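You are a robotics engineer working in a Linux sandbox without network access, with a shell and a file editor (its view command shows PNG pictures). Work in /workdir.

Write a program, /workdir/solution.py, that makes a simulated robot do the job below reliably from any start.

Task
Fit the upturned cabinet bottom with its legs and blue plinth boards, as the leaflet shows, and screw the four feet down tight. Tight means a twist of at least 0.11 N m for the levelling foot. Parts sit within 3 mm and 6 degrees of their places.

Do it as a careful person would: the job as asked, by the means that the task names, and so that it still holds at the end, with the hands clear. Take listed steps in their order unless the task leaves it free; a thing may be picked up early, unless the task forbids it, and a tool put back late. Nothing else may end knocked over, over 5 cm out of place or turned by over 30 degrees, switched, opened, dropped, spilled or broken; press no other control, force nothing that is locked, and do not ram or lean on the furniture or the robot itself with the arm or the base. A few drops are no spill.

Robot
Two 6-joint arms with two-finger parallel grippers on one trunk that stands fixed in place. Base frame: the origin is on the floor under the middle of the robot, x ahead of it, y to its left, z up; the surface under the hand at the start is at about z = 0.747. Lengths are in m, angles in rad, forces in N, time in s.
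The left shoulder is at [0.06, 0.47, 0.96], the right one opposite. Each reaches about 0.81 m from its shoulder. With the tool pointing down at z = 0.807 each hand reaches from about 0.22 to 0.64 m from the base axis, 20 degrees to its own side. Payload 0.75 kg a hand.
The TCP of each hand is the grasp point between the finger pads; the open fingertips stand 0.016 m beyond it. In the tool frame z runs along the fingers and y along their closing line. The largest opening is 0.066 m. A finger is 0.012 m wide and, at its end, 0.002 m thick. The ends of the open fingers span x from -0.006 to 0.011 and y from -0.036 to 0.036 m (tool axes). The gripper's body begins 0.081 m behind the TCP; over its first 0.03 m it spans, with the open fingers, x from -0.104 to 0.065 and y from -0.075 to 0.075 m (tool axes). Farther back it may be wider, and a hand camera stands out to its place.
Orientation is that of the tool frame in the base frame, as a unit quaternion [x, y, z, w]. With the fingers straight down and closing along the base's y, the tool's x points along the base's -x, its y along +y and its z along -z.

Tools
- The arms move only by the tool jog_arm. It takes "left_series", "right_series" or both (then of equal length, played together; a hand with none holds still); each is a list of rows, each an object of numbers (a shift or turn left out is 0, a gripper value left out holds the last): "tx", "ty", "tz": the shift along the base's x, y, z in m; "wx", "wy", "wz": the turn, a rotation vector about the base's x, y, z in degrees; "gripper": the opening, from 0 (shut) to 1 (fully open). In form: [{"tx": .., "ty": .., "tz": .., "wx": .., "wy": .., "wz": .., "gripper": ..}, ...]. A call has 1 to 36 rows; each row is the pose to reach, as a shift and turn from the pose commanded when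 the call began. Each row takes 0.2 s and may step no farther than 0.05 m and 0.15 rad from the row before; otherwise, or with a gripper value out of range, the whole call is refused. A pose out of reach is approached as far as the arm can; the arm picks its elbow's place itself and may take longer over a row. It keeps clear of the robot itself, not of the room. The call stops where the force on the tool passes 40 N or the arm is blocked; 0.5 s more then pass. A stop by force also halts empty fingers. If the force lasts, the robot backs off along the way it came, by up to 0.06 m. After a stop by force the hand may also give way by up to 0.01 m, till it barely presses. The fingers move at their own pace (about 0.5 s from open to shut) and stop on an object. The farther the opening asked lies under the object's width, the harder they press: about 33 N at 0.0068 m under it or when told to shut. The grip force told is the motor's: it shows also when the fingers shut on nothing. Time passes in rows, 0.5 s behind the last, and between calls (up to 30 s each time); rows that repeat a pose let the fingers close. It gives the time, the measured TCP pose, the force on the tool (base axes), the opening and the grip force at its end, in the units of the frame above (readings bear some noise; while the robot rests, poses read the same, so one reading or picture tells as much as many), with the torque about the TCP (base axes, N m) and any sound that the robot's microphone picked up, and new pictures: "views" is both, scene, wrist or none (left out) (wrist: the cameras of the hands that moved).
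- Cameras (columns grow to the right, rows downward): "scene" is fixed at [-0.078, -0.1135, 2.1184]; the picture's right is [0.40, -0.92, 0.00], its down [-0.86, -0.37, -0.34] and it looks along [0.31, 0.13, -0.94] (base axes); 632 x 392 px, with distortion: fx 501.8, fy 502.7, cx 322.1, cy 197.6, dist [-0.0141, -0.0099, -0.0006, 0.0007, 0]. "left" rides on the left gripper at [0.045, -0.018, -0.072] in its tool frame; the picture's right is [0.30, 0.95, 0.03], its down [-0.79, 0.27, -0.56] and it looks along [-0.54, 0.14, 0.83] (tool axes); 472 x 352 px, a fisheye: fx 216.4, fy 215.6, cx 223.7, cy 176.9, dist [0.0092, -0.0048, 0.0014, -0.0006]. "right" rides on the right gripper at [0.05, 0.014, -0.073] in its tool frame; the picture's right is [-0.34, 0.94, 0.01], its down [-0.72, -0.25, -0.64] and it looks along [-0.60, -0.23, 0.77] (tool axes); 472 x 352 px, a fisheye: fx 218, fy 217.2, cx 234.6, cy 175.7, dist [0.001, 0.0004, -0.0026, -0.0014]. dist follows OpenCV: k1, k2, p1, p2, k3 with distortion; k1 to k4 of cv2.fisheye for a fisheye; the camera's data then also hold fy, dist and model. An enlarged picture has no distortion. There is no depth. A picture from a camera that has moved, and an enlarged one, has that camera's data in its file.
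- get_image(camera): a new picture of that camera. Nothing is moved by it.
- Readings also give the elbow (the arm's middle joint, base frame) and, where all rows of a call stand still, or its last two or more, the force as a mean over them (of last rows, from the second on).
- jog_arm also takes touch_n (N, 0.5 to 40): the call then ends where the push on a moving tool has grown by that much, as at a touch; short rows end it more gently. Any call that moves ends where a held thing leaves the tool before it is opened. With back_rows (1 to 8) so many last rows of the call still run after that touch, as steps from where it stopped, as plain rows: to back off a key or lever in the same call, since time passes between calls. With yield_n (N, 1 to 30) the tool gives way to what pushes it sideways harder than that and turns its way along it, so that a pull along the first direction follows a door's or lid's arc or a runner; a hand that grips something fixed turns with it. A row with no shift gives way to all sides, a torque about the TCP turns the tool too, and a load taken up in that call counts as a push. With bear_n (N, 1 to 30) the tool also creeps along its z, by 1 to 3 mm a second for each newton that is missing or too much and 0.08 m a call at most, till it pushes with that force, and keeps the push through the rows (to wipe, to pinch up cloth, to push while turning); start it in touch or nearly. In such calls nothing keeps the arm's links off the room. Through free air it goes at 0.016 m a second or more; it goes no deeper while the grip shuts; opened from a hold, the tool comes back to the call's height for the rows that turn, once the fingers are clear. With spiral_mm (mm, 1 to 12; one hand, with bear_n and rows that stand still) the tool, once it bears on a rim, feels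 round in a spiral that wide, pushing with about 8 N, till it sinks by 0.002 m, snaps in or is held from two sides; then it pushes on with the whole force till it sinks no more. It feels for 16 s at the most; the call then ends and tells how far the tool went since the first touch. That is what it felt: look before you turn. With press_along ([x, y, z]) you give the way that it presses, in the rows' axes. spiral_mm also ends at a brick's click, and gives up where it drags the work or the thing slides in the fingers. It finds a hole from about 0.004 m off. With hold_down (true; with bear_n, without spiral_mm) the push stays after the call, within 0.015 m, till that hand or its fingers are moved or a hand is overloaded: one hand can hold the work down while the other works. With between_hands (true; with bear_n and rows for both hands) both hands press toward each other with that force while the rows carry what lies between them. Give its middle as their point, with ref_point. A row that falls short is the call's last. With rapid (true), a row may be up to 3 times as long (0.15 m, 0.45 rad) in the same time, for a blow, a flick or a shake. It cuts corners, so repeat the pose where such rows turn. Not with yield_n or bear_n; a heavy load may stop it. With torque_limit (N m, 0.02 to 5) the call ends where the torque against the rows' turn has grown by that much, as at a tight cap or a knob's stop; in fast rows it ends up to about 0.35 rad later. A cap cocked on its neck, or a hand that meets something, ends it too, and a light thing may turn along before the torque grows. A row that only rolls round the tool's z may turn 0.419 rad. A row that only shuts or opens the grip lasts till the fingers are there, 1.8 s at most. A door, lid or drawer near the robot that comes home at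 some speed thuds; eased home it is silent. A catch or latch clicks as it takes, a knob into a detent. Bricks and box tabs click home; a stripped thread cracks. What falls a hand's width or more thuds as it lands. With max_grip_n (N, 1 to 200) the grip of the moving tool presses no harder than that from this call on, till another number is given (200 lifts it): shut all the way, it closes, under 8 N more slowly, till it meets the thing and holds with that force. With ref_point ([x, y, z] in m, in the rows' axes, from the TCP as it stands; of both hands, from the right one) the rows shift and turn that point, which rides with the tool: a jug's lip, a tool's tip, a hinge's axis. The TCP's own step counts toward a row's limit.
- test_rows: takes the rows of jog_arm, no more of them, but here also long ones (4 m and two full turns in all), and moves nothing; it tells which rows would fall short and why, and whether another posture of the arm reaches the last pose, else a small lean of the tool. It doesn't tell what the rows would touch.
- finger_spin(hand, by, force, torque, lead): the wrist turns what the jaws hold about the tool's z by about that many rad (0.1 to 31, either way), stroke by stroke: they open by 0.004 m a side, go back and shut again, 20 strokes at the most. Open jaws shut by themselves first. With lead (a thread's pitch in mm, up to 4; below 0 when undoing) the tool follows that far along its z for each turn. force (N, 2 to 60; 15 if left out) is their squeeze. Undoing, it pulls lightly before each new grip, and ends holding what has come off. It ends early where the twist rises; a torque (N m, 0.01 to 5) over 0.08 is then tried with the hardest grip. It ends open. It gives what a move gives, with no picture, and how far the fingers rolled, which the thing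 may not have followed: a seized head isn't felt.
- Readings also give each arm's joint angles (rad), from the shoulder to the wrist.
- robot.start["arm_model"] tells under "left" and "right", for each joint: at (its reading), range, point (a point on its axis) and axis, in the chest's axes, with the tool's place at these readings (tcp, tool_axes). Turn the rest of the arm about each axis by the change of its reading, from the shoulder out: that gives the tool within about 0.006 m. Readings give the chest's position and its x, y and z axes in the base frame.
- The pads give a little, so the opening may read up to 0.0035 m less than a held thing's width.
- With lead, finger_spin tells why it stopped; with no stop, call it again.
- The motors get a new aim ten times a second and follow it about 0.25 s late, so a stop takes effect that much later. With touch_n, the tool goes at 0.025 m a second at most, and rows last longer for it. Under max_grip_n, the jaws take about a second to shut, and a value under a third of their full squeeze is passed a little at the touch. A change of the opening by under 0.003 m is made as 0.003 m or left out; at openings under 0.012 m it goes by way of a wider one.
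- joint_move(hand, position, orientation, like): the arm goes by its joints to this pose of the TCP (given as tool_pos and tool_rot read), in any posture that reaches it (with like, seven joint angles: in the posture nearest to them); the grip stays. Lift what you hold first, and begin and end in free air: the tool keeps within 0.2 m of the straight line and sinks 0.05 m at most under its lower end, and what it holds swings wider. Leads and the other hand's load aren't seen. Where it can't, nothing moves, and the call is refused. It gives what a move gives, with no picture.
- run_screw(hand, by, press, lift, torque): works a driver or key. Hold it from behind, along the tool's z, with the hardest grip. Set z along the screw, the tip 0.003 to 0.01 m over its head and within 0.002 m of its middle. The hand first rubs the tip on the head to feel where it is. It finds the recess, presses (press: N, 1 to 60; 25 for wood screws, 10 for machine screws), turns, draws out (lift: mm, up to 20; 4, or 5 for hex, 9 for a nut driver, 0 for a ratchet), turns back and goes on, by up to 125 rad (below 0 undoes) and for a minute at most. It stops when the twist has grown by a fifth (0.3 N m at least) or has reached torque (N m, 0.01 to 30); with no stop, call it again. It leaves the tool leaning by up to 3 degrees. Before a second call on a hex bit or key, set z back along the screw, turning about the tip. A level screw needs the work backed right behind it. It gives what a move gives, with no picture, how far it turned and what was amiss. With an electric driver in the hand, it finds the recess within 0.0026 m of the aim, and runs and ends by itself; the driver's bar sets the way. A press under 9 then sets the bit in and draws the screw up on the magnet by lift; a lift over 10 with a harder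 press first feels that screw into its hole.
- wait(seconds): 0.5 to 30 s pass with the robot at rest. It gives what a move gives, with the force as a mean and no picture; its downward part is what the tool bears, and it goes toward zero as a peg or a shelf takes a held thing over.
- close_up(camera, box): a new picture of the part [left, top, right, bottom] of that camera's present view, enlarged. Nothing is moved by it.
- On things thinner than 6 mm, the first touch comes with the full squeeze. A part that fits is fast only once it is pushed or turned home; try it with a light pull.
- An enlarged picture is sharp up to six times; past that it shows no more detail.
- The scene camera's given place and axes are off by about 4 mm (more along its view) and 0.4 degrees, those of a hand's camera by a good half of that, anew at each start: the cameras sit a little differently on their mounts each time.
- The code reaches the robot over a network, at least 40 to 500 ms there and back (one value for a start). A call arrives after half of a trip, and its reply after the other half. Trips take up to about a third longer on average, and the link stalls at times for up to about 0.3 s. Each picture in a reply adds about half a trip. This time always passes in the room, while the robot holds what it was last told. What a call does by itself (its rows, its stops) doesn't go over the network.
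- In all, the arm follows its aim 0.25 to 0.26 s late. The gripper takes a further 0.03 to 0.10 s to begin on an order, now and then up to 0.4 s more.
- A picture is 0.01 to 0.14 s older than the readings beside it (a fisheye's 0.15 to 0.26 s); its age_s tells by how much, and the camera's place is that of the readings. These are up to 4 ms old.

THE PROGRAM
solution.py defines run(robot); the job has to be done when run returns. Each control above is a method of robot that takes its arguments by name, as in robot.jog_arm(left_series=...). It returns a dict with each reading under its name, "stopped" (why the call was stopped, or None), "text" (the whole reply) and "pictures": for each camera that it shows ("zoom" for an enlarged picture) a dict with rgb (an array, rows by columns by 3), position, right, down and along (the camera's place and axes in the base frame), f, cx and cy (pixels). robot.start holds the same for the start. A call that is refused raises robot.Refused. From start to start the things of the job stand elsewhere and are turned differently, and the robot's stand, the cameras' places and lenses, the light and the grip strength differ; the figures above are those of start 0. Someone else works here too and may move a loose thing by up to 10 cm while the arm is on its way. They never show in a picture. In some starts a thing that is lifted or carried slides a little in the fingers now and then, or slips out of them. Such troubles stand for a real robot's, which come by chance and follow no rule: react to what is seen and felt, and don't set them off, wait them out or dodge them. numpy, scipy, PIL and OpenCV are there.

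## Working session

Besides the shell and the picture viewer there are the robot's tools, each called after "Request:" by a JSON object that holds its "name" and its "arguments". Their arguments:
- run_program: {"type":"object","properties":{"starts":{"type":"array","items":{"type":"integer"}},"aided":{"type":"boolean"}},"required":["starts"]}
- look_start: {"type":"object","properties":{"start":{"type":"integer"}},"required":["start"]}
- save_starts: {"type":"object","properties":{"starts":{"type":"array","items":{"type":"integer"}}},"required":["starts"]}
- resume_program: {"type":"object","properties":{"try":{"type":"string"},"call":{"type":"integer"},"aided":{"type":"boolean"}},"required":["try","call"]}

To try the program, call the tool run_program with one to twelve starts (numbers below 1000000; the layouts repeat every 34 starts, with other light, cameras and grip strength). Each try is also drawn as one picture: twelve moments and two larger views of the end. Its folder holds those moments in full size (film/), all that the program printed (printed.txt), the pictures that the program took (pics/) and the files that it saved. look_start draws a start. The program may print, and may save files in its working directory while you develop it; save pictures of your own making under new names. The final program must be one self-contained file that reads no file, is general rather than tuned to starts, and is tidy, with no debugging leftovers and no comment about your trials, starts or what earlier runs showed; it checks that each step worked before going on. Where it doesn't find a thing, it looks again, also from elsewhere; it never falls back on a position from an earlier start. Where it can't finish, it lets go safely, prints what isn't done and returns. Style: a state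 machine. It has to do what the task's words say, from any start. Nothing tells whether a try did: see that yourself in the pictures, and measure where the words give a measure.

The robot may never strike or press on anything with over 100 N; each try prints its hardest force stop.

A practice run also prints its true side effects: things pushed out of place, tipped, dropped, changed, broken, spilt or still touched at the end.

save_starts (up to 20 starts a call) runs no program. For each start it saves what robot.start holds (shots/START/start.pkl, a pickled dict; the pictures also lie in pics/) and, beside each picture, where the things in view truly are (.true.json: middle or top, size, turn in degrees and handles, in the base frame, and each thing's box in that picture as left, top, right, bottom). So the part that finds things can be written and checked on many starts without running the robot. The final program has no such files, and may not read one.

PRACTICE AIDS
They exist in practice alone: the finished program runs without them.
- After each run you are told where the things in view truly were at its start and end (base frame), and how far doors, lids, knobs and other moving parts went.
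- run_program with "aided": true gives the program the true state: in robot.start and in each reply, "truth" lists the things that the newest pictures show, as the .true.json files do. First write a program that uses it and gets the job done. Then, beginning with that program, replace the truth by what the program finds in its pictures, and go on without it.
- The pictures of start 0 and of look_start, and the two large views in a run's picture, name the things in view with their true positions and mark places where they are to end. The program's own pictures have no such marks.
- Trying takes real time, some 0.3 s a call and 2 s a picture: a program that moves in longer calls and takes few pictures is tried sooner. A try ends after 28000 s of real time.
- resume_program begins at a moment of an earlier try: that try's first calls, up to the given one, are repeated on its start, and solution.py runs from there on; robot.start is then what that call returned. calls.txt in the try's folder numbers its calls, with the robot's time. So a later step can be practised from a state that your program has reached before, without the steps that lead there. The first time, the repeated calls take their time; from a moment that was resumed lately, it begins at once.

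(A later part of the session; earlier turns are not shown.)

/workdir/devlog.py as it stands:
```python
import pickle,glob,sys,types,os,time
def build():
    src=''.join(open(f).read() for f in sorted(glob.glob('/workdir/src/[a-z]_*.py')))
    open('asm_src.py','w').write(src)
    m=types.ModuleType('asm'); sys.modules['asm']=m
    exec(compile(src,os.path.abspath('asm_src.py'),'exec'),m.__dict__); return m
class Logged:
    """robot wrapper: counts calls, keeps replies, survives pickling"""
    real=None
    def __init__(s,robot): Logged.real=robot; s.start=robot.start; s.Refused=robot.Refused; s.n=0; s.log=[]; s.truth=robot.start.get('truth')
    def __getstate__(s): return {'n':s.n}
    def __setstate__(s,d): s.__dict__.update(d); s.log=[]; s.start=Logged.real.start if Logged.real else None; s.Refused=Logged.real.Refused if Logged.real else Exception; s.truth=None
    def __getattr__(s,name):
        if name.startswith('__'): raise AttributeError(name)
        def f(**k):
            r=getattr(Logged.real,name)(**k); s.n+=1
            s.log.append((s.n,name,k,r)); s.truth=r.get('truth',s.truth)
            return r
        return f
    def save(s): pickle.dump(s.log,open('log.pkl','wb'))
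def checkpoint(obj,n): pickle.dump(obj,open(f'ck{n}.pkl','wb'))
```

```bash
cd /workdir && for s in 3 4 5; do grep -B14 -A5 'INSPECT' runs/028_start$s/trace.txt | grep -E 'hover|press|APPROACH|see (foot|leg)|found' | cut -c1-150; echo; done; grep found runs/028_start[457]/trace.txt | cut -c1-330
```

```text
    hover 25.3 [-0.1 -1.0 25.0 0.1 -0.0 -0.0] F [0.3 -0.9 2.4] #278
    press 8 to 13.8 [0.8 0.5 12.4 0.0 -0.1 0.0] F [1.0 1.5 2.4] load 0.0 #282
    press 22 to 0.0 [-0.5 -0.5 0.5 -0.1 0.1 0.2] F [0.0 0.2 20.8] load 22.9 #290
     see leg 0.77 220 [-0.3 -0.1 -0.2 -0.1 -0.2 -0.1] #295
APPROACH #295 t=509 real=583 near right leg right cost 2.1 final True lean 23/23 at [596.0 -107.7 791.4]
     see leg 0.44 68 [0.7 0.6 -1.6 -0.0 0.0 1.0] #300
    found {'leg': 1} leg 5.7 (597,-107,791) t0
     see foot 0.73 182 [-0.5 -0.5 -1.3 -0.2 0.3 1.5] #933
     see foot 0.75 151 [0.1 0.6 0.6 0.4 -0.6 1.0] #939
    hover 6.0 [-0.8 0.4 5.9 0.2 0.1 -0.1] F [-0.6 -1.4 2.3] #940
    press 2 to 0.0 [-0.4 0.7 -2.5 0.2 0.1 0.3] F [-2.0 -2.2 5.6] load 2.7 #944
APPROACH #947 t=1747 real=2190 near left foot left cost -0.1 final True lean 8/8 at [351.1 -66.5 782.0]
     see foot 0.25 185 [9.1 0.2 -3.4 0.1 0.1 -1.5] #952
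    found {'foot': 1} foot 6.0 (357,-68,776) t29

     see foot 0.74 180 [-0.2 -0.0 0.4 -0.6 0.4 -1.9] #530
     see foot 0.74 160 [-0.3 -0.0 -0.2 0.2 -0.3 -1.7] #536
    hover 6.0 [0.2 -0.9 7.1 -0.2 0.0 -0.4] F [1.8 1.0 3.0] #537
    press 2 to 0.0 [-0.9 1.5 -4.4 0.3 0.4 0.0] F [0.7 -1.7 7.6] load 0.9 #542
APPROACH #545 t=1147 real=1218 far left foot left cost 1.1 final True lean 22/23 at [305.7 -130.2 783.4]
     see foot 0.22 186 [-3.1 0.3 -4.0 0.1 -0.1 -4.0] #550
    found {'foot': 1} foot 5.1 (311,-131,780) t51

     see foot 0.71 182 [0.1 -0.2 0.2 0.2 -0.0 1.4] #786
     see foot 0.72 155 [0.1 0.3 -1.3 1.0 -0.8 1.3] #792
    hover 6.0 [0.4 0.5 4.2 0.1 0.1 -0.2] F [-0.2 0.8 2.1] #793
    press 2 to 0.0 [-1.6 -0.9 -4.6 0.1 0.5 0.4] F [-0.1 -0.1 2.4] load 0.4 #796
APPROACH #799 t=1850 real=2127 near left foot left cost 0.1 final True lean 8/8 at [330.5 -80.5 789.4]
     see foot 0.23 184 [3.0 5.1 2.0 -0.3 -0.1 -6.5] #804
    found {'foot': 1} 

runs/028_start4/trace.txt:    found {'long': 2, 'short': 2, 'leg': 4, 'socket': 4, 'foot': 4} long 8.5 (418,268,793) t0; socket 11.3 (299,185,777) t0; socket 11.7 (300,108,777) t1; foot 8.5 (385,-197,777) t0; short 7.0 (356,-266,793) t0; socket 9.3 (304,40,775) t0; foot 7.3 (516,-193,777) t0; short 5.8 (516,-260,793) t0; leg 7.4
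runs/028_start4/trace.txt:    found {'long': 1, 'short': 2, 'foot': 4} short 7.9 (356,-267,794) t0; foot 8.8 (385,-198,776) t1; foot 7.6 (515,-194,777) t0; foot 7.0 (608,-184,757) t0; short 5.6 (517,-263,793) t0; foot 5.1 (428,-296,772) t0; long 4.2 (413,433,794) t0
runs/028_start4/trace.txt:    found {'foot': 1} foot 5.1 (311,-131,780) t51
runs/028_start5/trace.txt:    found {'long': 2, 'short': 2, 'leg': 4, 'socket': 4, 'foot': 4} long 8.5 (396,332,800) t1; long 5.5 (398,496,801) t0; foot 9.4 (345,-146,787) t0; socket 9.9 (311,94,783) t0; socket 10.0 (308,151,784) t0; foot 8.5 (409,-140,786) t0; short 6.7 (385,-208,801) t0; socket 8.7 (287,230,783) t0; leg 7.9 (3
runs/028_start5/trace.txt:    found {'foot': 1} 
runs/028_start5/trace.txt:    found {'foot': 1} foot 6.4 (340,-76,780) t0
runs/028_start7/trace.txt:    found {'long': 2, 'short': 2, 'leg': 4, 'socket': 4, 'foot': 4} long 6.2 (358,335,788) t0; short 8.7 (375,-169,784) t0; foot 9.7 (330,-112,770) t0; foot 9.6 (390,-100,773) t0; leg 8.8 (554,-10,788) t0; leg 7.5 (555,71,787) t0; leg 7.7 (318,-46,786) t0; socket 8.8 (269,155,771) t0; foot 7.2 (453,-90,
runs/028_start7/trace.txt:    found {'long': 1, 'short': 2, 'foot': 4} short 7.2 (375,-169,785) t0; foot 8.2 (331,-112,771) t0; foot 7.9 (392,-101,770) t0; foot 8.0 (452,-89,771) t0; short 5.3 (524,-141,786) t1; foot 4.4 (335,-236,756) t0
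runs/028_start7/trace.txt:    found {'long': 1, 'short': 2, 'foot': 4} long 4.6 (308,474,786) t0; short 7.6 (375,-168,786) t0; foot 7.5 (452,-89,770) t0; short 5.7 (524,-142,785) t0; foot 6.6 (391,-100,772) t0; foot 5.8 (331,-112,769) t0; foot 4.6 (335,-237,755) t0
runs/028_start7/trace.txt:    found {'foot': 1} foot 4.1 (325,-46,773) t44
runs/028_start7/trace.txt:    found {'foot': 1} foot 4.9 (319,-46,768) t0
runs/028_start7/trace.txt:    found {'foot': 1} foot 4.6 (320,-46,768) t0
runs/028_start7/trace.txt:    found {'foot': 1} foot 3.6 (320,-45,767) t0
runs/028_start7/trace.txt:    found {'foot': 1} 
```

```bash
cd /workdir && ls && wc -l src/*.py && cat dev.py
```

```text
__pycache__
camlib.py
dev.py
devarm.py
devlib.py
devlog.py
dv.py
ex.py
lg.py
off.py
pics
runs
sh.py
shots
sm.py
solution.py
src
start0
tmp
tr.py
  175 src/a_geom.py
  191 src/b_shapes.py
  241 src/c_vision.py
  150 src/d_kin.py
  248 src/e_arm.py
  203 src/f_plan.py
  215 src/g_find.py
  132 src/h_kit.py
  475 src/i_job.py
 2030 total
import sys; sys.path.insert(0,'/workdir')
import devlog,pickle,time,traceback
asm=devlog.build(); globals().update({k:v for k,v in asm.__dict__.items() if not k.startswith('__')})
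from PIL import Image
np.set_printoptions(precision=2,suppress=True,linewidth=200)
exec(open('/workdir/dv.py').read().split('np.set_printoptions')[1].split('\n',1)[1])
U=np.array([1e3]*3+[57.3]*3)
def _slim(v):
    d=dict(v.__dict__); d.pop('maps',None); d.pop('tone',None); d.pop('paints',None); return d
def _fat(v,d):
    v.__dict__.update(d); v.tone=cv2.GaussianBlur(v.rgb.astype(np.float32),(0,0),0.7)
View.__getstate__=_slim; View.__setstate__=_fat
# ---- tracing
LOG=[]
def say(*a):
    LOG.append(' '.join(str(x) for x in a)); open('trace.txt','a').write(LOG[-1]+'\n')
def f1(v): return '['+' '.join('%.1f'%x for x in v)+']'
class G: j=None; R=None; k=0; snaps=True
_search=asm.search
def search_(shape,T,views,spread,others=Solids(),*a,**k):
    f=_search(shape,T,views,spread,others,*a,**k); j=G.j
    if j is None: return f
    name=next((n for n,s in j.kit.shapes.items() if s is shape),'work'); piv=at(T,shape.middle) if name!='work' else j.arm.T[:3,3]
    say('     see',name,'%.2f'%f.score,f.count,f1(gap(T,f.T,piv)*U),'#%d'%G.R.n); G.k+=1
    if G.snaps and name!='panel': Image.fromarray(overlay(views[-1],[(shape,f.T,(0,255,0) if name=='work' else (255,0,0))],z=2,others=others)).save('s%03d_%d_%s.jpg'%(G.R.n,G.k,name),quality=80)
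    return f
asm.search=search_
def wrap_(cls,name,show):
    f=getattr(cls,name)
    def g(self,*a,**k):
        r=f(self,*a,**k)
        if G.j is not None: show(self,r,*a,**k)
        return r
    g.__name__=name; setattr(cls,name,g)
def extra(r): return ' | '.join(l for l in r['text'].split('\n') if not l.startswith(('left_','right_','chest','truth','clock','stops so far')) and 'joints allow' not in l)[:250]
def _jog(a,r,*x,**k):
    if r['stopped'] or extra(r): say('     !! #%d'%G.R.n,extra(r)[:150])
wrap_(Arm,'jog',_jog)
wrap_(Arm,'grip',lambda a,r,w,**k:say('    grip %.1f -> %.1f'%(w*1e3,a.width*1e3),'F',f1(a.force),f1(gap(G.j.part.T@G.j.move.grasp,a.T)*U) if w==0 and a.held is None else ''))
def _off(j,goal): return f1(np.kron(np.eye(2),j.kit.P[:3,:3].T)@j.offset(goal)*U)
wrap_(Job,'hover',lambda j,r,goal,h,tries=0:say('    hover %.1f'%(h*1e3),_off(j,goal),'F',f1(j.arm.force),'#%d'%G.R.n))
wrap_(Job,'sight_opening',lambda j,r,v:say('    opening',f1(np.kron(np.eye(2),j.kit.P[:3,:3].T)@gap(j.move.goal,r,at(j.move.goal,j.leads.mean(0)))*U)))
wrap_(Job,'press',lambda j,r,goal,force,step,stop=0:say('    press %.0f to %.1f'%(force,stop*1e3),_off(j,goal),'F',f1(j.arm.force),'load %.1f #%d'%(j.arm.load,G.R.n)))
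wrap_(Arm,'wind',lambda a,r,poses,*x,**k:say('    wind %d rows, turned before %.0f'%(len(poses),G.j.slot.turned/DEG),'left',f1(gap(poses[-1],a.T)*U),'F',f1(a.force),'M',a.torque,'w%.1f'%(a.width*1e3),'h %.1f'%(G.j.offset(G.j.move.goal)[2]*1e3)))
wrap_(Arm,'gauge',lambda a,r:say('    gauge',a.side,r,f1(gap(a.told_mount,a.calibration.mount)*U)))
def _find(s,r,w):
    tr=[t for t in (G.R.truth or []) if t['name'] in KIND]; o=[]
    for p in r:
        c=s.kit.middle(p); o.append('%s %.1f (%d,%d,%d) t%.0f'%(p.kind,p.evidence,*(c*1e3),np.arccos(min(1,p.T[2,2]))/DEG))
    say('    found',{k:v for k,v in w.items() if v},'; '.join(o))
wrap_(Scout,'find',_find)
def drive(robot,ck=None,until=None,patch=None,cap=4200,stall=700):
    t0=time.time()
    if ck:
        devlog.Logged.real=robot; R,j,name=pickle.load(open('/workdir/runs/'+ck,'rb')); state=getattr(j,name,None)
    else:
        R=devlog.Logged(robot); j=Job(R); state=j.gauge
    G.j,G.R=j,R; counts={}; mark=(-1,0)
    if patch: state=patch(j) or state
    try:
        while state:
            name=state.__name__; counts[name]=counts.get(name,0)+1
            if name in('choose','enter','inspect'): pickle.dump((R,j,name),open('ck%d.pkl'%R.n,'wb'))
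            info=''
            if name=='approach':
                m=j.move; lean=lambda T:np.arccos(min(1,-(T@m.grasp)[2,2]))/DEG
                info='%s %s cost %.1f final %s lean %.0f/%.0f at %s'%(j.slot.name,m.arm.side,m.cost,m.final,lean(j.part.T),lean(m.goal),f1(j.kit.middle(j.part)*1e3))
            say('%s #%d t=%.0f real=%.0f'%(name.upper(),R.n,j.arm.clock,time.time()-t0),info)
            if until and until(j,name): break
            nd=sum(s.done for s in j.kit.slots)
            if nd!=mark[0]: mark=(nd,time.time())
            if time.time()-t0>cap or time.time()-mark[1]>stall*(1+(nd>11)): print('DEV ABORT',name,R.n); break
            state=state()
            if name=='verify': say('    misfit',f1(j.kit.misfit(j.slot,j.part.T)*U),j.slot.done)
    except Exception: traceback.print_exc(file=sys.stdout)
    print(sum(s.done for s in j.kit.slots),'done',counts,'real %.0f'%(time.time()-t0))
    R.save(); return j
def oldpatch(j):
    old=j.kit; kit=j.kit=Kit(); kit.settle(old.P,old.k); kit.loose=old.loose
    for a,b in zip(kit.slots,old.slots):
        a.done=b.done
        if b is j.slot: j.slot=a
    for a in j.arms.values():
        a.told_mount=a.calibration.mount; a.aim=a.chain.angles(a.reading)
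    j.arm.jog(np.zeros((1,6)))
    return j.enter
```

```bash
cd /workdir && cat src/a_geom.py src/b_shapes.py src/h_kit.py
```

```text
import functools
import itertools

import cv2
import numpy as np
from scipy.optimize import least_squares
from scipy.spatial.transform import Rotation

MM = 1e-3
DEG = np.pi / 180
X, Y, Z = np.eye(3)


# ---------------------------------------------------------------- geometry

def rot(vector):
    return Rotation.from_rotvec(vector).as_matrix()


def rotvec(matrix):
    return Rotation.from_matrix(matrix).as_rotvec()


def norm(v):
    return np.sqrt(np.einsum('...i,...i', v, v))


def unit(v):
    return v / (norm(v)[..., None] + 1e-12)


def pose(R=np.eye(3), t=(0, 0, 0)):
    """Rigid transform(s) as 4 x 4 matrices."""
    R, t = np.asarray(R, float), np.asarray(t, float)
    T = np.zeros(np.broadcast_shapes(R.shape[:-2], t.shape[:-1]) + (4, 4))
    T[..., :3, :3], T[..., :3, 3], T[..., 3, 3] = R, t, 1
    return T


def shift(t):
    return pose(t=t)


def turn(vector):
    return pose(rot(vector))


def inv(T):
    R = np.swapaxes(T[..., :3, :3], -1, -2)
    return pose(R, -(R @ T[..., :3, 3:])[..., 0])


def apply(T, points):
    return points @ np.swapaxes(T[..., :3, :3], -1, -2) + T[..., None, :3, 3]


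def at(T, point):
    return T[..., :3, :3] @ np.asarray(point, float) + T[..., :3, 3]


def nudge(T, step, pivot=None):
    """T shifted by step[:3] and turned by step[3:] about the pivot (world axes)."""
    step = np.asarray(step, float)
    pivot = T[..., :3, 3] if pivot is None else pivot
    Q = rot(step[..., 3:])
    arm = (Q @ (T[..., :3, 3] - pivot)[..., None])[..., 0]
    return pose(Q @ T[..., :3, :3], pivot + arm + step[..., :3])


def gap(A, B, pivot=None):
    """The step for which nudge(A, step, pivot) is B."""
    pivot = A[..., :3, 3] if pivot is None else pivot
    D = B @ inv(A)
    moved = (D[..., :3, :3] @ pivot[..., None])[..., 0] + D[..., :3, 3]
    return np.concatenate([moved - pivot, rotvec(D[..., :3, :3])], -1)


def covariance(shifts, turns, axes=np.eye(3)):
    """Of a step with these standard deviations along and about the given axes."""
    root = np.kron(np.eye(2), axes) * np.r_[np.broadcast_to(shifts, 3), np.broadcast_to(turns, 3)]
    return root @ root.T


def skew(v):
    return np.cross(np.eye(3), v)


def angle_between(a, b):
    return np.arccos(np.clip((unit(a) * unit(b)).sum(-1), -1, 1))


def align(a, b):
    """The smallest rotation vector that turns direction a into b."""
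    return unit(np.cross(a, b)) * angle_between(a, b)


def heading(v):
    return np.arctan2(v[..., 1], v[..., 0])


def wrap(angle, period=2 * np.pi):
    return (angle + period / 2) % period - period / 2


def all_ways(count):
    """Directions spread evenly over the sphere."""
    i = np.arange(count) + 0.5
    z, a = 1 - 2 * i / count, i * np.pi * (3 - 5 ** 0.5)
    return np.c_[np.sqrt(1 - z * z) * np.cos(a), np.sqrt(1 - z * z) * np.sin(a), z]


class Solids:
    """Boxes and upright cylinders, each given by a pose and half sizes."""

    def __init__(self, T=(), half=(), is_round=()):
        self.T = np.reshape(np.asarray(T, float), (-1, 4, 4))
        self.half = np.reshape(np.asarray(half, float), (-1, 3))
        self.is_round = np.asarray(is_round, bool)

    @staticmethod
    def box(low, high, is_round=False):
        low, high = np.asarray(low, float), np.asarray(high, float)
        return Solids(shift((low + high) / 2), abs(high - low) / 2, [is_round])

    def __add__(self, other):
        return Solids(np.r_[self.T, other.T], np.r_[self.half, other.half],
                      np.r_[self.is_round, other.is_round])

    def __len__(self):
        return len(self.half)

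    def moved(self, T):
        return Solids(T @ self.T, self.half, self.is_round)

    def scaled(self, k):
        return Solids(pose(self.T[:, :3, :3], self.T[:, :3, 3] * k), self.half * k, self.is_round)

    def near(self, point, radius):
        keep = self.distances(np.reshape(point, (1, 3)))[:, 0] < radius
        return Solids(self.T[keep], self.half[keep], self.is_round[keep])

    def distances(self, points):
        """Signed distance of every point from every solid."""
        p = apply(inv(self.T), points)
        d = abs(p) - self.half[:, None]
        r = self.is_round
        d[r, :, 0] = np.hypot(p[r, :, 0], p[r, :, 1]) - self.half[r, :1]
        d[r, :, 1] = -1
        return norm(np.maximum(d, 0)) + np.minimum(d.max(-1), 0)

    def distance(self, points):
        if not len(self):
            return np.ones(points.shape[:-1])
        return self.distances(points.reshape(-1, 3)).min(0).reshape(points.shape[:-1])

    def hide(self, eye, points):
        """Which of the points lie behind a solid, as seen from the eye."""
        if not len(self):
            return np.zeros(len(points), bool)
        back = inv(self.T)
        e = apply(back, eye[None])
        d = apply(back, points) - e
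        d[abs(d) < 1e-9] = 1e-9
        h = self.half[:, None]
        a, b = (-h - e) / d, (h - e) / d
        enter, leave = np.minimum(a, b), np.maximum(a, b)
        r = self.is_round
        if r.any():
            dd = (d[r, :, :2] ** 2).sum(-1)
            mid = -(d[r, :, :2] * e[r, :, :2]).sum(-1) / dd
            disc = mid ** 2 - ((e[r, :, :2] ** 2).sum(-1) - h[r, :, 0] ** 2) / dd
            root = np.where(disc > 0, np.sqrt(abs(disc)), -1)
            enter[r, :, :2], leave[r, :, :2] = (mid - root)[..., None], (mid + root)[..., None]
        enter, leave = enter.max(-1), leave.min(-1)
        return ((enter < leave) & (leave > 0) & (enter < 1)).any(0)


# ---------------------------------------------------------------- models of the kit

DARK, GREY, BLUE, PLY, WHITE, ANY = range(6)

# The kit's proportions in millimetres. Its true size is measured at run time.
DIM = dict(
    panel_x=135.15, panel_y=88.2, panel_z=16.0, leg_x=75.0, leg_y=38.15, dowel_x=16.0, hole_r=3.93,
    flange_x=22.95, flange_y=19.98, flange_z=3.8, cup=16.8, cup_in=13.46, cup_z=26.0, floor_z=4.0,
    dowel_r=3.6, dowel_z=10.0,
    leg=12.88, leg_z=69.85, bore_r=8.3,
    foot_r=21.03, lobe=0.62, foot_z=11.8, disc_r=14.73, stem_r=7.0, stem_z=14.1,
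    long_x=126.75, board=5.98, board_z=69.7, groove_x=112.1, groove=6.5, groove_y=2.1,
    collar_y=30.08, collar=17.18, collar_in=13.91, collar_low=37.9, collar_high=49.6,
    short_x=64.95)
LOBES = 14


class Shape:
    """A rigid model: its solids, points along its edges and points on its faces.

    An edge row holds point, tangent, the normals of the two faces and whether it
    only shows as an outline. A face row holds point, normal and material."""

    def __init__(self, solids=Solids(), edges=np.zeros((0, 13)), faces=np.zeros((0, 7))):
        self.solids, self.edges, self.faces = solids, edges, faces

    def __add__(self, other):
        return Shape(self.solids + other.solids, np.r_[self.edges, other.edges],
                     np.r_[self.faces, other.faces])

    def moved(self, T):
        edges, faces = self.edges.copy(), self.faces.copy()
        for rows, count in ((edges, 4), (faces, 2)):
            for i in range(count):
                rows[:, 3 * i:3 * i + 3] = rows[:, 3 * i:3 * i + 3] @ T[:3, :3].T
            rows[:, :3] += T[:3, 3]
        return Shape(self.solids.moved(T), edges, faces)

    def scaled(self, k):
        edges, faces = self.edges.copy(), self.faces.copy()
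        edges[:, :3] *= k
        faces[:, :3] *= k
        return Shape(self.solids.scaled(k), edges, faces)

    def fused(self):
        """Without the edges and faces that vanish where the solids meet."""
        p, a, b = self.edges[:, :3], self.edges[:, 6:9], self.edges[:, 9:12]
        filled = [self.solids.distance(p + 0.2 * (i * a + j * b)) < 0
                  for i, j in ((1, 1), (1, -1), (-1, 1))]
        square = abs(a).max(1) * abs(b).max(1) - abs((a * b).sum(1)) > 0.999
        keep = ~square | ~np.any(filled, 0)
        free = self.solids.distance(self.faces[:, :3] + 0.3 * self.faces[:, 3:6]) > 0
        return Shape(self.solids, self.edges[keep], self.faces[free])

    def middle(self):
        return (self.faces[:, :3].min(0) + self.faces[:, :3].max(0)) / 2

    def points(self):
        return np.r_[self.edges[:, :3], self.faces[:, :3]]

    def corners(self):
        return self.points[np.unique((self.points @ all_ways(60).T).argmax(0))]


def rows_of(*columns):
    count = len(columns[0])
    return np.hstack([np.broadcast_to(np.asarray(c, float), (count, np.shape(c)[-1] if np.ndim(c) else 1))
                      for c in columns])


def spaced(a, b, pitch):
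    n = max(1, round(abs(b - a) / pitch))
    return a + (b - a) * (np.arange(n) + 0.5) / n


def block(low, high, paint, pitch=2.3):
    """A box; paint gives one material, or those of its -x, +x, -y, +y, -z and +z faces."""
    ends = np.sort([low, high], 0).T
    paint = np.broadcast_to(paint, 6)
    axes = np.eye(3)
    edges, faces = [], []
    for i, j, k in ((0, 1, 2), (1, 2, 0), (2, 0, 1)):
        for a, b in itertools.product((0, 1), repeat=2):
            p = np.outer(spaced(*ends[i], pitch), axes[i]) + ends[j, a] * axes[j] + ends[k, b] * axes[k]
            edges.append(rows_of(p, axes[i], (2 * a - 1) * axes[j], (2 * b - 1) * axes[k], 0))
        for a in (0, 1):
            p = np.array([ends[i, a] * axes[i] + u * axes[j] + v * axes[k]
                          for u in spaced(*ends[j], 2.4 * pitch) for v in spaced(*ends[k], 2.4 * pitch)])
            faces.append(rows_of(p, (2 * a - 1) * axes[i], paint[2 * i + a]))
    return Shape(Solids.box(low, high), np.vstack(edges), np.vstack(faces))


def frame(centre, outer, inner, z0, z1, paint):
    """Four walls round a square opening."""
    walls = Shape()
    for s in (-1, 1):
        walls += block((s * inner, -outer, z0), (s * outer, outer, z1), paint)
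        walls += block((-inner, s * inner, z0), (inner, s * outer, z1), paint)
    return walls.moved(shift(centre))


def outline(radius, count):
    """Points, tangents and outward normals of a closed curve round the z axis."""
    a = (np.arange(count) + 0.5) * 2 * np.pi / count

    def curve(t):
        return np.c_[np.cos(t), np.sin(t), 0 * t] * np.reshape(radius(t) if callable(radius) else radius, (-1, 1))
    tangent = unit(curve(a + 1e-4) - curve(a - 1e-4))
    return curve(a), tangent, np.cross(tangent, Z)


def circle(radius, z, count=24):
    """The edge of a hole or of a patch in a face that looks up."""
    p, tangent, _ = outline(radius, count)
    return Shape(edges=rows_of(p + z * Z, tangent, Z, Z, 0))


def patch(radii, z, normal, paint):
    p = np.vstack([outline(r, max(3, round(1.3 * r)))[0] for r in radii])
    return Shape(faces=rows_of(p + z * Z, normal, paint))


def drum(radius, core, z0, z1, count, rims):
    """The dark side of a cylinder, with a rim at the ends named in rims (-1, 1)."""
    p, tangent, normal = outline(radius, count)
    edges = [rows_of(p + (z1 if s > 0 else z0) * Z, tangent, normal, s * Z, 0) for s in rims]
    before, after = unit(normal + np.roll(normal, 1, 0)), unit(normal + np.roll(normal, -1, 0))
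    edges += [rows_of(p + z * Z, Z, before, after, 1) for z in spaced(z0, z1, 2.3)]
    faces = [rows_of(p[::3] + z * Z, normal[::3], DARK) for z in spaced(z0, z1, 6)]
    return Shape(Solids.box((-core, -core, z0), (core, core, z1), True), np.vstack(edges), np.vstack(faces))


def build_shapes(d):
    """All parts in millimetres, each with its origin on the face that it sits on."""
    panel = block((-d['panel_x'], -d['panel_y'], -d['panel_z']), (d['panel_x'], d['panel_y'], 0),
                  [ANY] * 5 + [WHITE], 4)
    panel.edges = panel.edges[panel.edges[:, 2] > -0.01]
    for i, j, k in itertools.product((-1, 1), repeat=3):
        panel += circle(d['hole_r'], 0, 16).moved(shift((i * d['leg_x'] + k * d['dowel_x'], j * d['leg_y'], 0)))

    socket = block((-d['flange_x'], -d['flange_y'], 0), (d['flange_x'], d['flange_y'], d['flange_z']), DARK)
    socket = (socket + frame((0, 0, 0), d['cup'], d['cup_in'], d['flange_z'], d['cup_z'], DARK)).fused()
    for s in (-1, 1):
        dowel = drum(d['dowel_r'], d['dowel_r'], -d['dowel_z'] + 2, 0, 18, ())
        socket += (dowel + patch([1], -d['dowel_z'], -Z, DARK)).moved(shift(s * d['dowel_x'] * X))

    leg = block((-d['leg'], -d['leg'], 0), (d['leg'], d['leg'], d['leg_z']), GREY)
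    leg.faces = leg.faces[(leg.faces[:, 5] < 0.5) | (norm(leg.faces[:, :2]) > d['bore_r'] + 2)]
    leg += circle(d['bore_r'], d['leg_z']) + patch([2, 4, 5], d['leg_z'], Z, DARK)

    foot = drum(lambda a: d['foot_r'] + d['lobe'] * np.cos(LOBES * a), d['foot_r'] - d['lobe'],
                0, d['foot_z'], 6 * LOBES, (-1, 1))
    foot += drum(d['stem_r'], d['stem_r'], -d['stem_z'], 0, 24, (-1,)) + circle(d['disc_r'], d['foot_z'], 40)
    foot += patch([3, 7, 11], d['foot_z'], Z, GREY) + patch([16], d['foot_z'], Z, DARK)
    foot += patch([11, 16], 0, -Z, DARK) + patch([4], -d['stem_z'], -Z, DARK)

    t, top, paint = d['board'], d['board_z'], [PLY, PLY, BLUE, ANY, PLY, PLY]
    near, far = d['groove_x'] - d['groove'], d['groove_x'] + d['groove']
    long = block((-d['long_x'], -t, 0), (d['long_x'], d['groove_y'], top), paint, 4)
    for x0, x1 in ((-d['long_x'], -far), (-near, near), (far, d['long_x'])):
        long += block((x0, d['groove_y'], 0), (x1, t, top), paint, 4)
    for s in (-1, 1):
        x, y = s * d['leg_x'], d['collar_y']
        long += frame((x, y, 0), d['collar'], d['collar_in'], d['collar_low'], d['collar_high'], DARK)
        long += block((x - d['collar'], t, d['collar_low']), (x + d['collar'], y - d['collar'], d['collar_high']), DARK)

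    short = block((-d['short_x'], -t, 0), (d['short_x'], t, top), [PLY, PLY, BLUE, BLUE, PLY, PLY], 3)
    return dict(panel=panel, socket=socket, leg=leg, foot=foot, long=long.fused(), short=short)


MAT_Z, TABLE_Z = -16, -27.5


def kit_fittings():
    """The kit board with its trays and pegs, in the panel's frame (+y toward the robot)."""
    boxes = [(-380, 380, -140, 190, MAT_Z), (-135, 135, -88, 88, 0),
             (-144, 144, 128, 136, -4), (-144, 144, 154, 162, -4),
             (-221, -179, -86, 162, -2), (-288, -256, -89, 160, 2)]
    boxes += [(i * 110, i * 146, j * 63, j * 99, -2) for i in (-1, 1) for j in (-1, 1)]
    boxes += [(x - 4, x + 4, y - 8, y + 8, 8) for x in (-329, -350) for y in (135, 66, -25, -94)]
    boxes += [(x - 5, x + 5, y - 8, y + 8, 16) for x in (212, 232, 302, 322) for y in (130, -65)]
    return sum((Solids.box((x0, y0, TABLE_Z), (x1, y1, top)) for x0, x1, y0, y1, top in boxes), Solids())


def leaflet():
    return Solids.box((-235, -4, 0), (235, 0, 380)).moved(pose(rot(38 * DEG * X), (0, -150, TABLE_Z)))


# ---------------------------------------------------------------- what is known of the work

class Part:
    """A loose part: its pose, and the evidence on which it was found."""

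    def __init__(self, kind, T, evidence):
        self.kind, self.T, self.evidence = kind, T, evidence


class Slot:
    """Where a part belongs: its pose on the panel, how many turns of it fit, how deep it goes in,
    and the points of the part that enter first."""

    def __init__(self, name, kind, place, yaw, turns, depth, *leads):
        self.name, self.kind, self.turns = name, kind, turns
        self.place, self.yaw, self.depth, self.leads = np.array(place, float), yaw, depth, np.array(leads, float)
        self.rise = 85 if kind in ('long', 'short') else depth + 25
        self.done = False
        self.moves = self.tries = self.twists = self.turned = 0


def list_slots():
    """The leaflet's steps in their order, each with its far row first."""
    d = DIM
    sides, rows = ((1, 'left'), (-1, 'right')), ((-1, 'far'), (1, 'near'))
    corners = [(f'{row} {side}', i * d['leg_x'], j * d['leg_y']) for j, row in rows for i, side in sides]
    leg_top = d['floor_z'] + d['leg_z']
    collars = [(i * d['leg_x'], d['collar_y'], d['collar_low']) for i, _ in sides]
    tongues = [(i * d['short_x'], 0, 0) for i, _ in sides]
    return ([Slot(n + ' socket', 'socket', (x, y, 0), 0, 2, d['dowel_z'], -d['dowel_z'] * Z) for n, x, y in corners]
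            + [Slot(n + ' leg', 'leg', (x, y, d['floor_z']), 0, 4, d['cup_z'] - d['floor_z'], 0 * Z) for n, x, y in corners]
            + [Slot(n + ' long board', 'long', (0, j * (d['leg_y'] + d['collar_y']), 0), np.pi * (j > 0), 1,
                    leg_top - d['collar_low'], *collars) for j, n in rows]
            + [Slot(n + ' short board', 'short', (i * d['groove_x'], 0, 0), np.pi / 2, 2, d['board_z'], *tongues)
               for i, n in sides]
            + [Slot(n + ' foot', 'foot', (x, y, leg_top), 0, 24, d['stem_z'], -d['stem_z'] * Z) for n, x, y in corners])


class Kit:
    """The panel's pose P, the kit's scale k, the slots and the loose parts.

    Letdowns note where a part was not found or could not be taken, and with which pose of the hand."""

    def __init__(self):
        self.models = build_shapes(DIM)
        self.slots, self.loose, self.letdowns = list_slots(), [], []
        self.settle(pose(), 0.96)

    def settle(self, P, k):
        self.P, self.k = P, k
        self.shapes = {kind: shape.scaled(k * MM) for kind, shape in self.models.items()}
        self.leaflet = leaflet().scaled(k * MM).moved(P)
        self.fittings = kit_fittings().scaled(k * MM).moved(P) + self.leaflet
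        self._templates, self._grasps = {}, {}

    def template(self, kind):
        if kind not in self._templates:
            self._templates[kind] = Template(self.shapes[kind])
        return self._templates[kind]

    def grasps(self, kind):
        if kind not in self._grasps:
            self._grasps[kind] = Grasps(kind, self.shapes[kind], self.k)
        return self._grasps[kind]

    def point(self, x, y, z=0):
        return at(self.P, np.array([x, y, z]) * self.k * MM)

    def middle(self, part):
        return at(part.T, self.shapes[part.kind].middle)

    def homes(self, slot):
        """The poses in which a part is right in this slot."""
        yaws = slot.yaw + np.arange(slot.turns) * 2 * np.pi / slot.turns
        return self.P @ pose(rot(np.outer(yaws, Z)), slot.place * self.k * MM)

    def misfit(self, slot, T):
        """The step from the nearest right pose in a slot to this one."""
        homes = self.homes(slot)
        steps = gap(homes, T, at(homes, self.shapes[slot.kind].middle))
        return steps[norm(steps[:, 3:]).argmin()]

    def started(self, slot, part):
        """Whether a loose part stands in this slot, all the way or not."""
        step, mouth = self.misfit(slot, part.T), (slot.depth + (4 if slot.turned else -2)) * self.k * MM
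        return part.kind == slot.kind and norm(step[:2]) < 7 * MM and step[2] < mouth and norm(step[3:]) < 14 * DEG

    def on_panel(self, part):
        return (abs(at(inv(self.P), self.middle(part))[:2]) < self.shapes['panel'].solids.half[0, :2]).all()

    def mate(self, point):
        """The slot of the fitted part that is nearest to a point, if one is near."""
        near = [(self.shapes[s.kind].solids.moved(self.homes(s)[0]).distance(point), s) for s in self.slots if s.done]
        return min(near + [(0.02, None)], key=lambda pair: pair[0])[1]

    def work(self, but=None):
        """The panel with all that is fitted, as one shape."""
        fitted = [self.shapes[s.kind].moved(inv(self.P) @ self.homes(s)[0]) for s in self.slots if s.done and s is not but]
        return sum(fitted, self.shapes['panel'])

    def loose_solids(self, but=None):
        return sum((self.shapes[p.kind].solids.moved(p.T) for p in self.loose if p is not but), Solids())

    def solids(self, but=None):
        return self.fittings + self.work().solids.moved(self.P) + self.loose_solids(but)

    def terrain(self, but=None):
        return Terrain(self.solids(but), self.point(0, 0, TABLE_Z)[2])

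    def depth_in_ground(self, points):
        x, y, z = np.moveaxis(apply(inv(self.P), points), -1, 0) / (self.k * MM)
        return (np.where((abs(x) < 375) & (abs(y - 25) < 160), MAT_Z, TABLE_Z) - z) * MM

    def missing(self):
        """How many parts of each kind are needed but not found."""
        counts = {kind: 0 for kind in Scout.WORTH}
        for slot in self.slots:
            counts[slot.kind] += not slot.done
        for part in self.loose:
            counts[part.kind] -= 1
        return counts

    def letdowns_near(self, kind, poses):
        middles = at(poses, self.shapes[kind].middle)
        return sum(1.0 * (norm(middles - spot) < 0.02) for which, spot, _ in self.letdowns if which == kind)

    def shunning(self, tools):
        """Added costs for poses of the hand that are like one that has failed."""
        steps = [gap(tool, tools) for _, _, tool in self.letdowns]
        return sum(3.0 * ((norm(s[:, :3]) < 0.015) & (norm(s[:, 3:]) < 0.4)) for s in steps) + np.zeros(len(tools))
```

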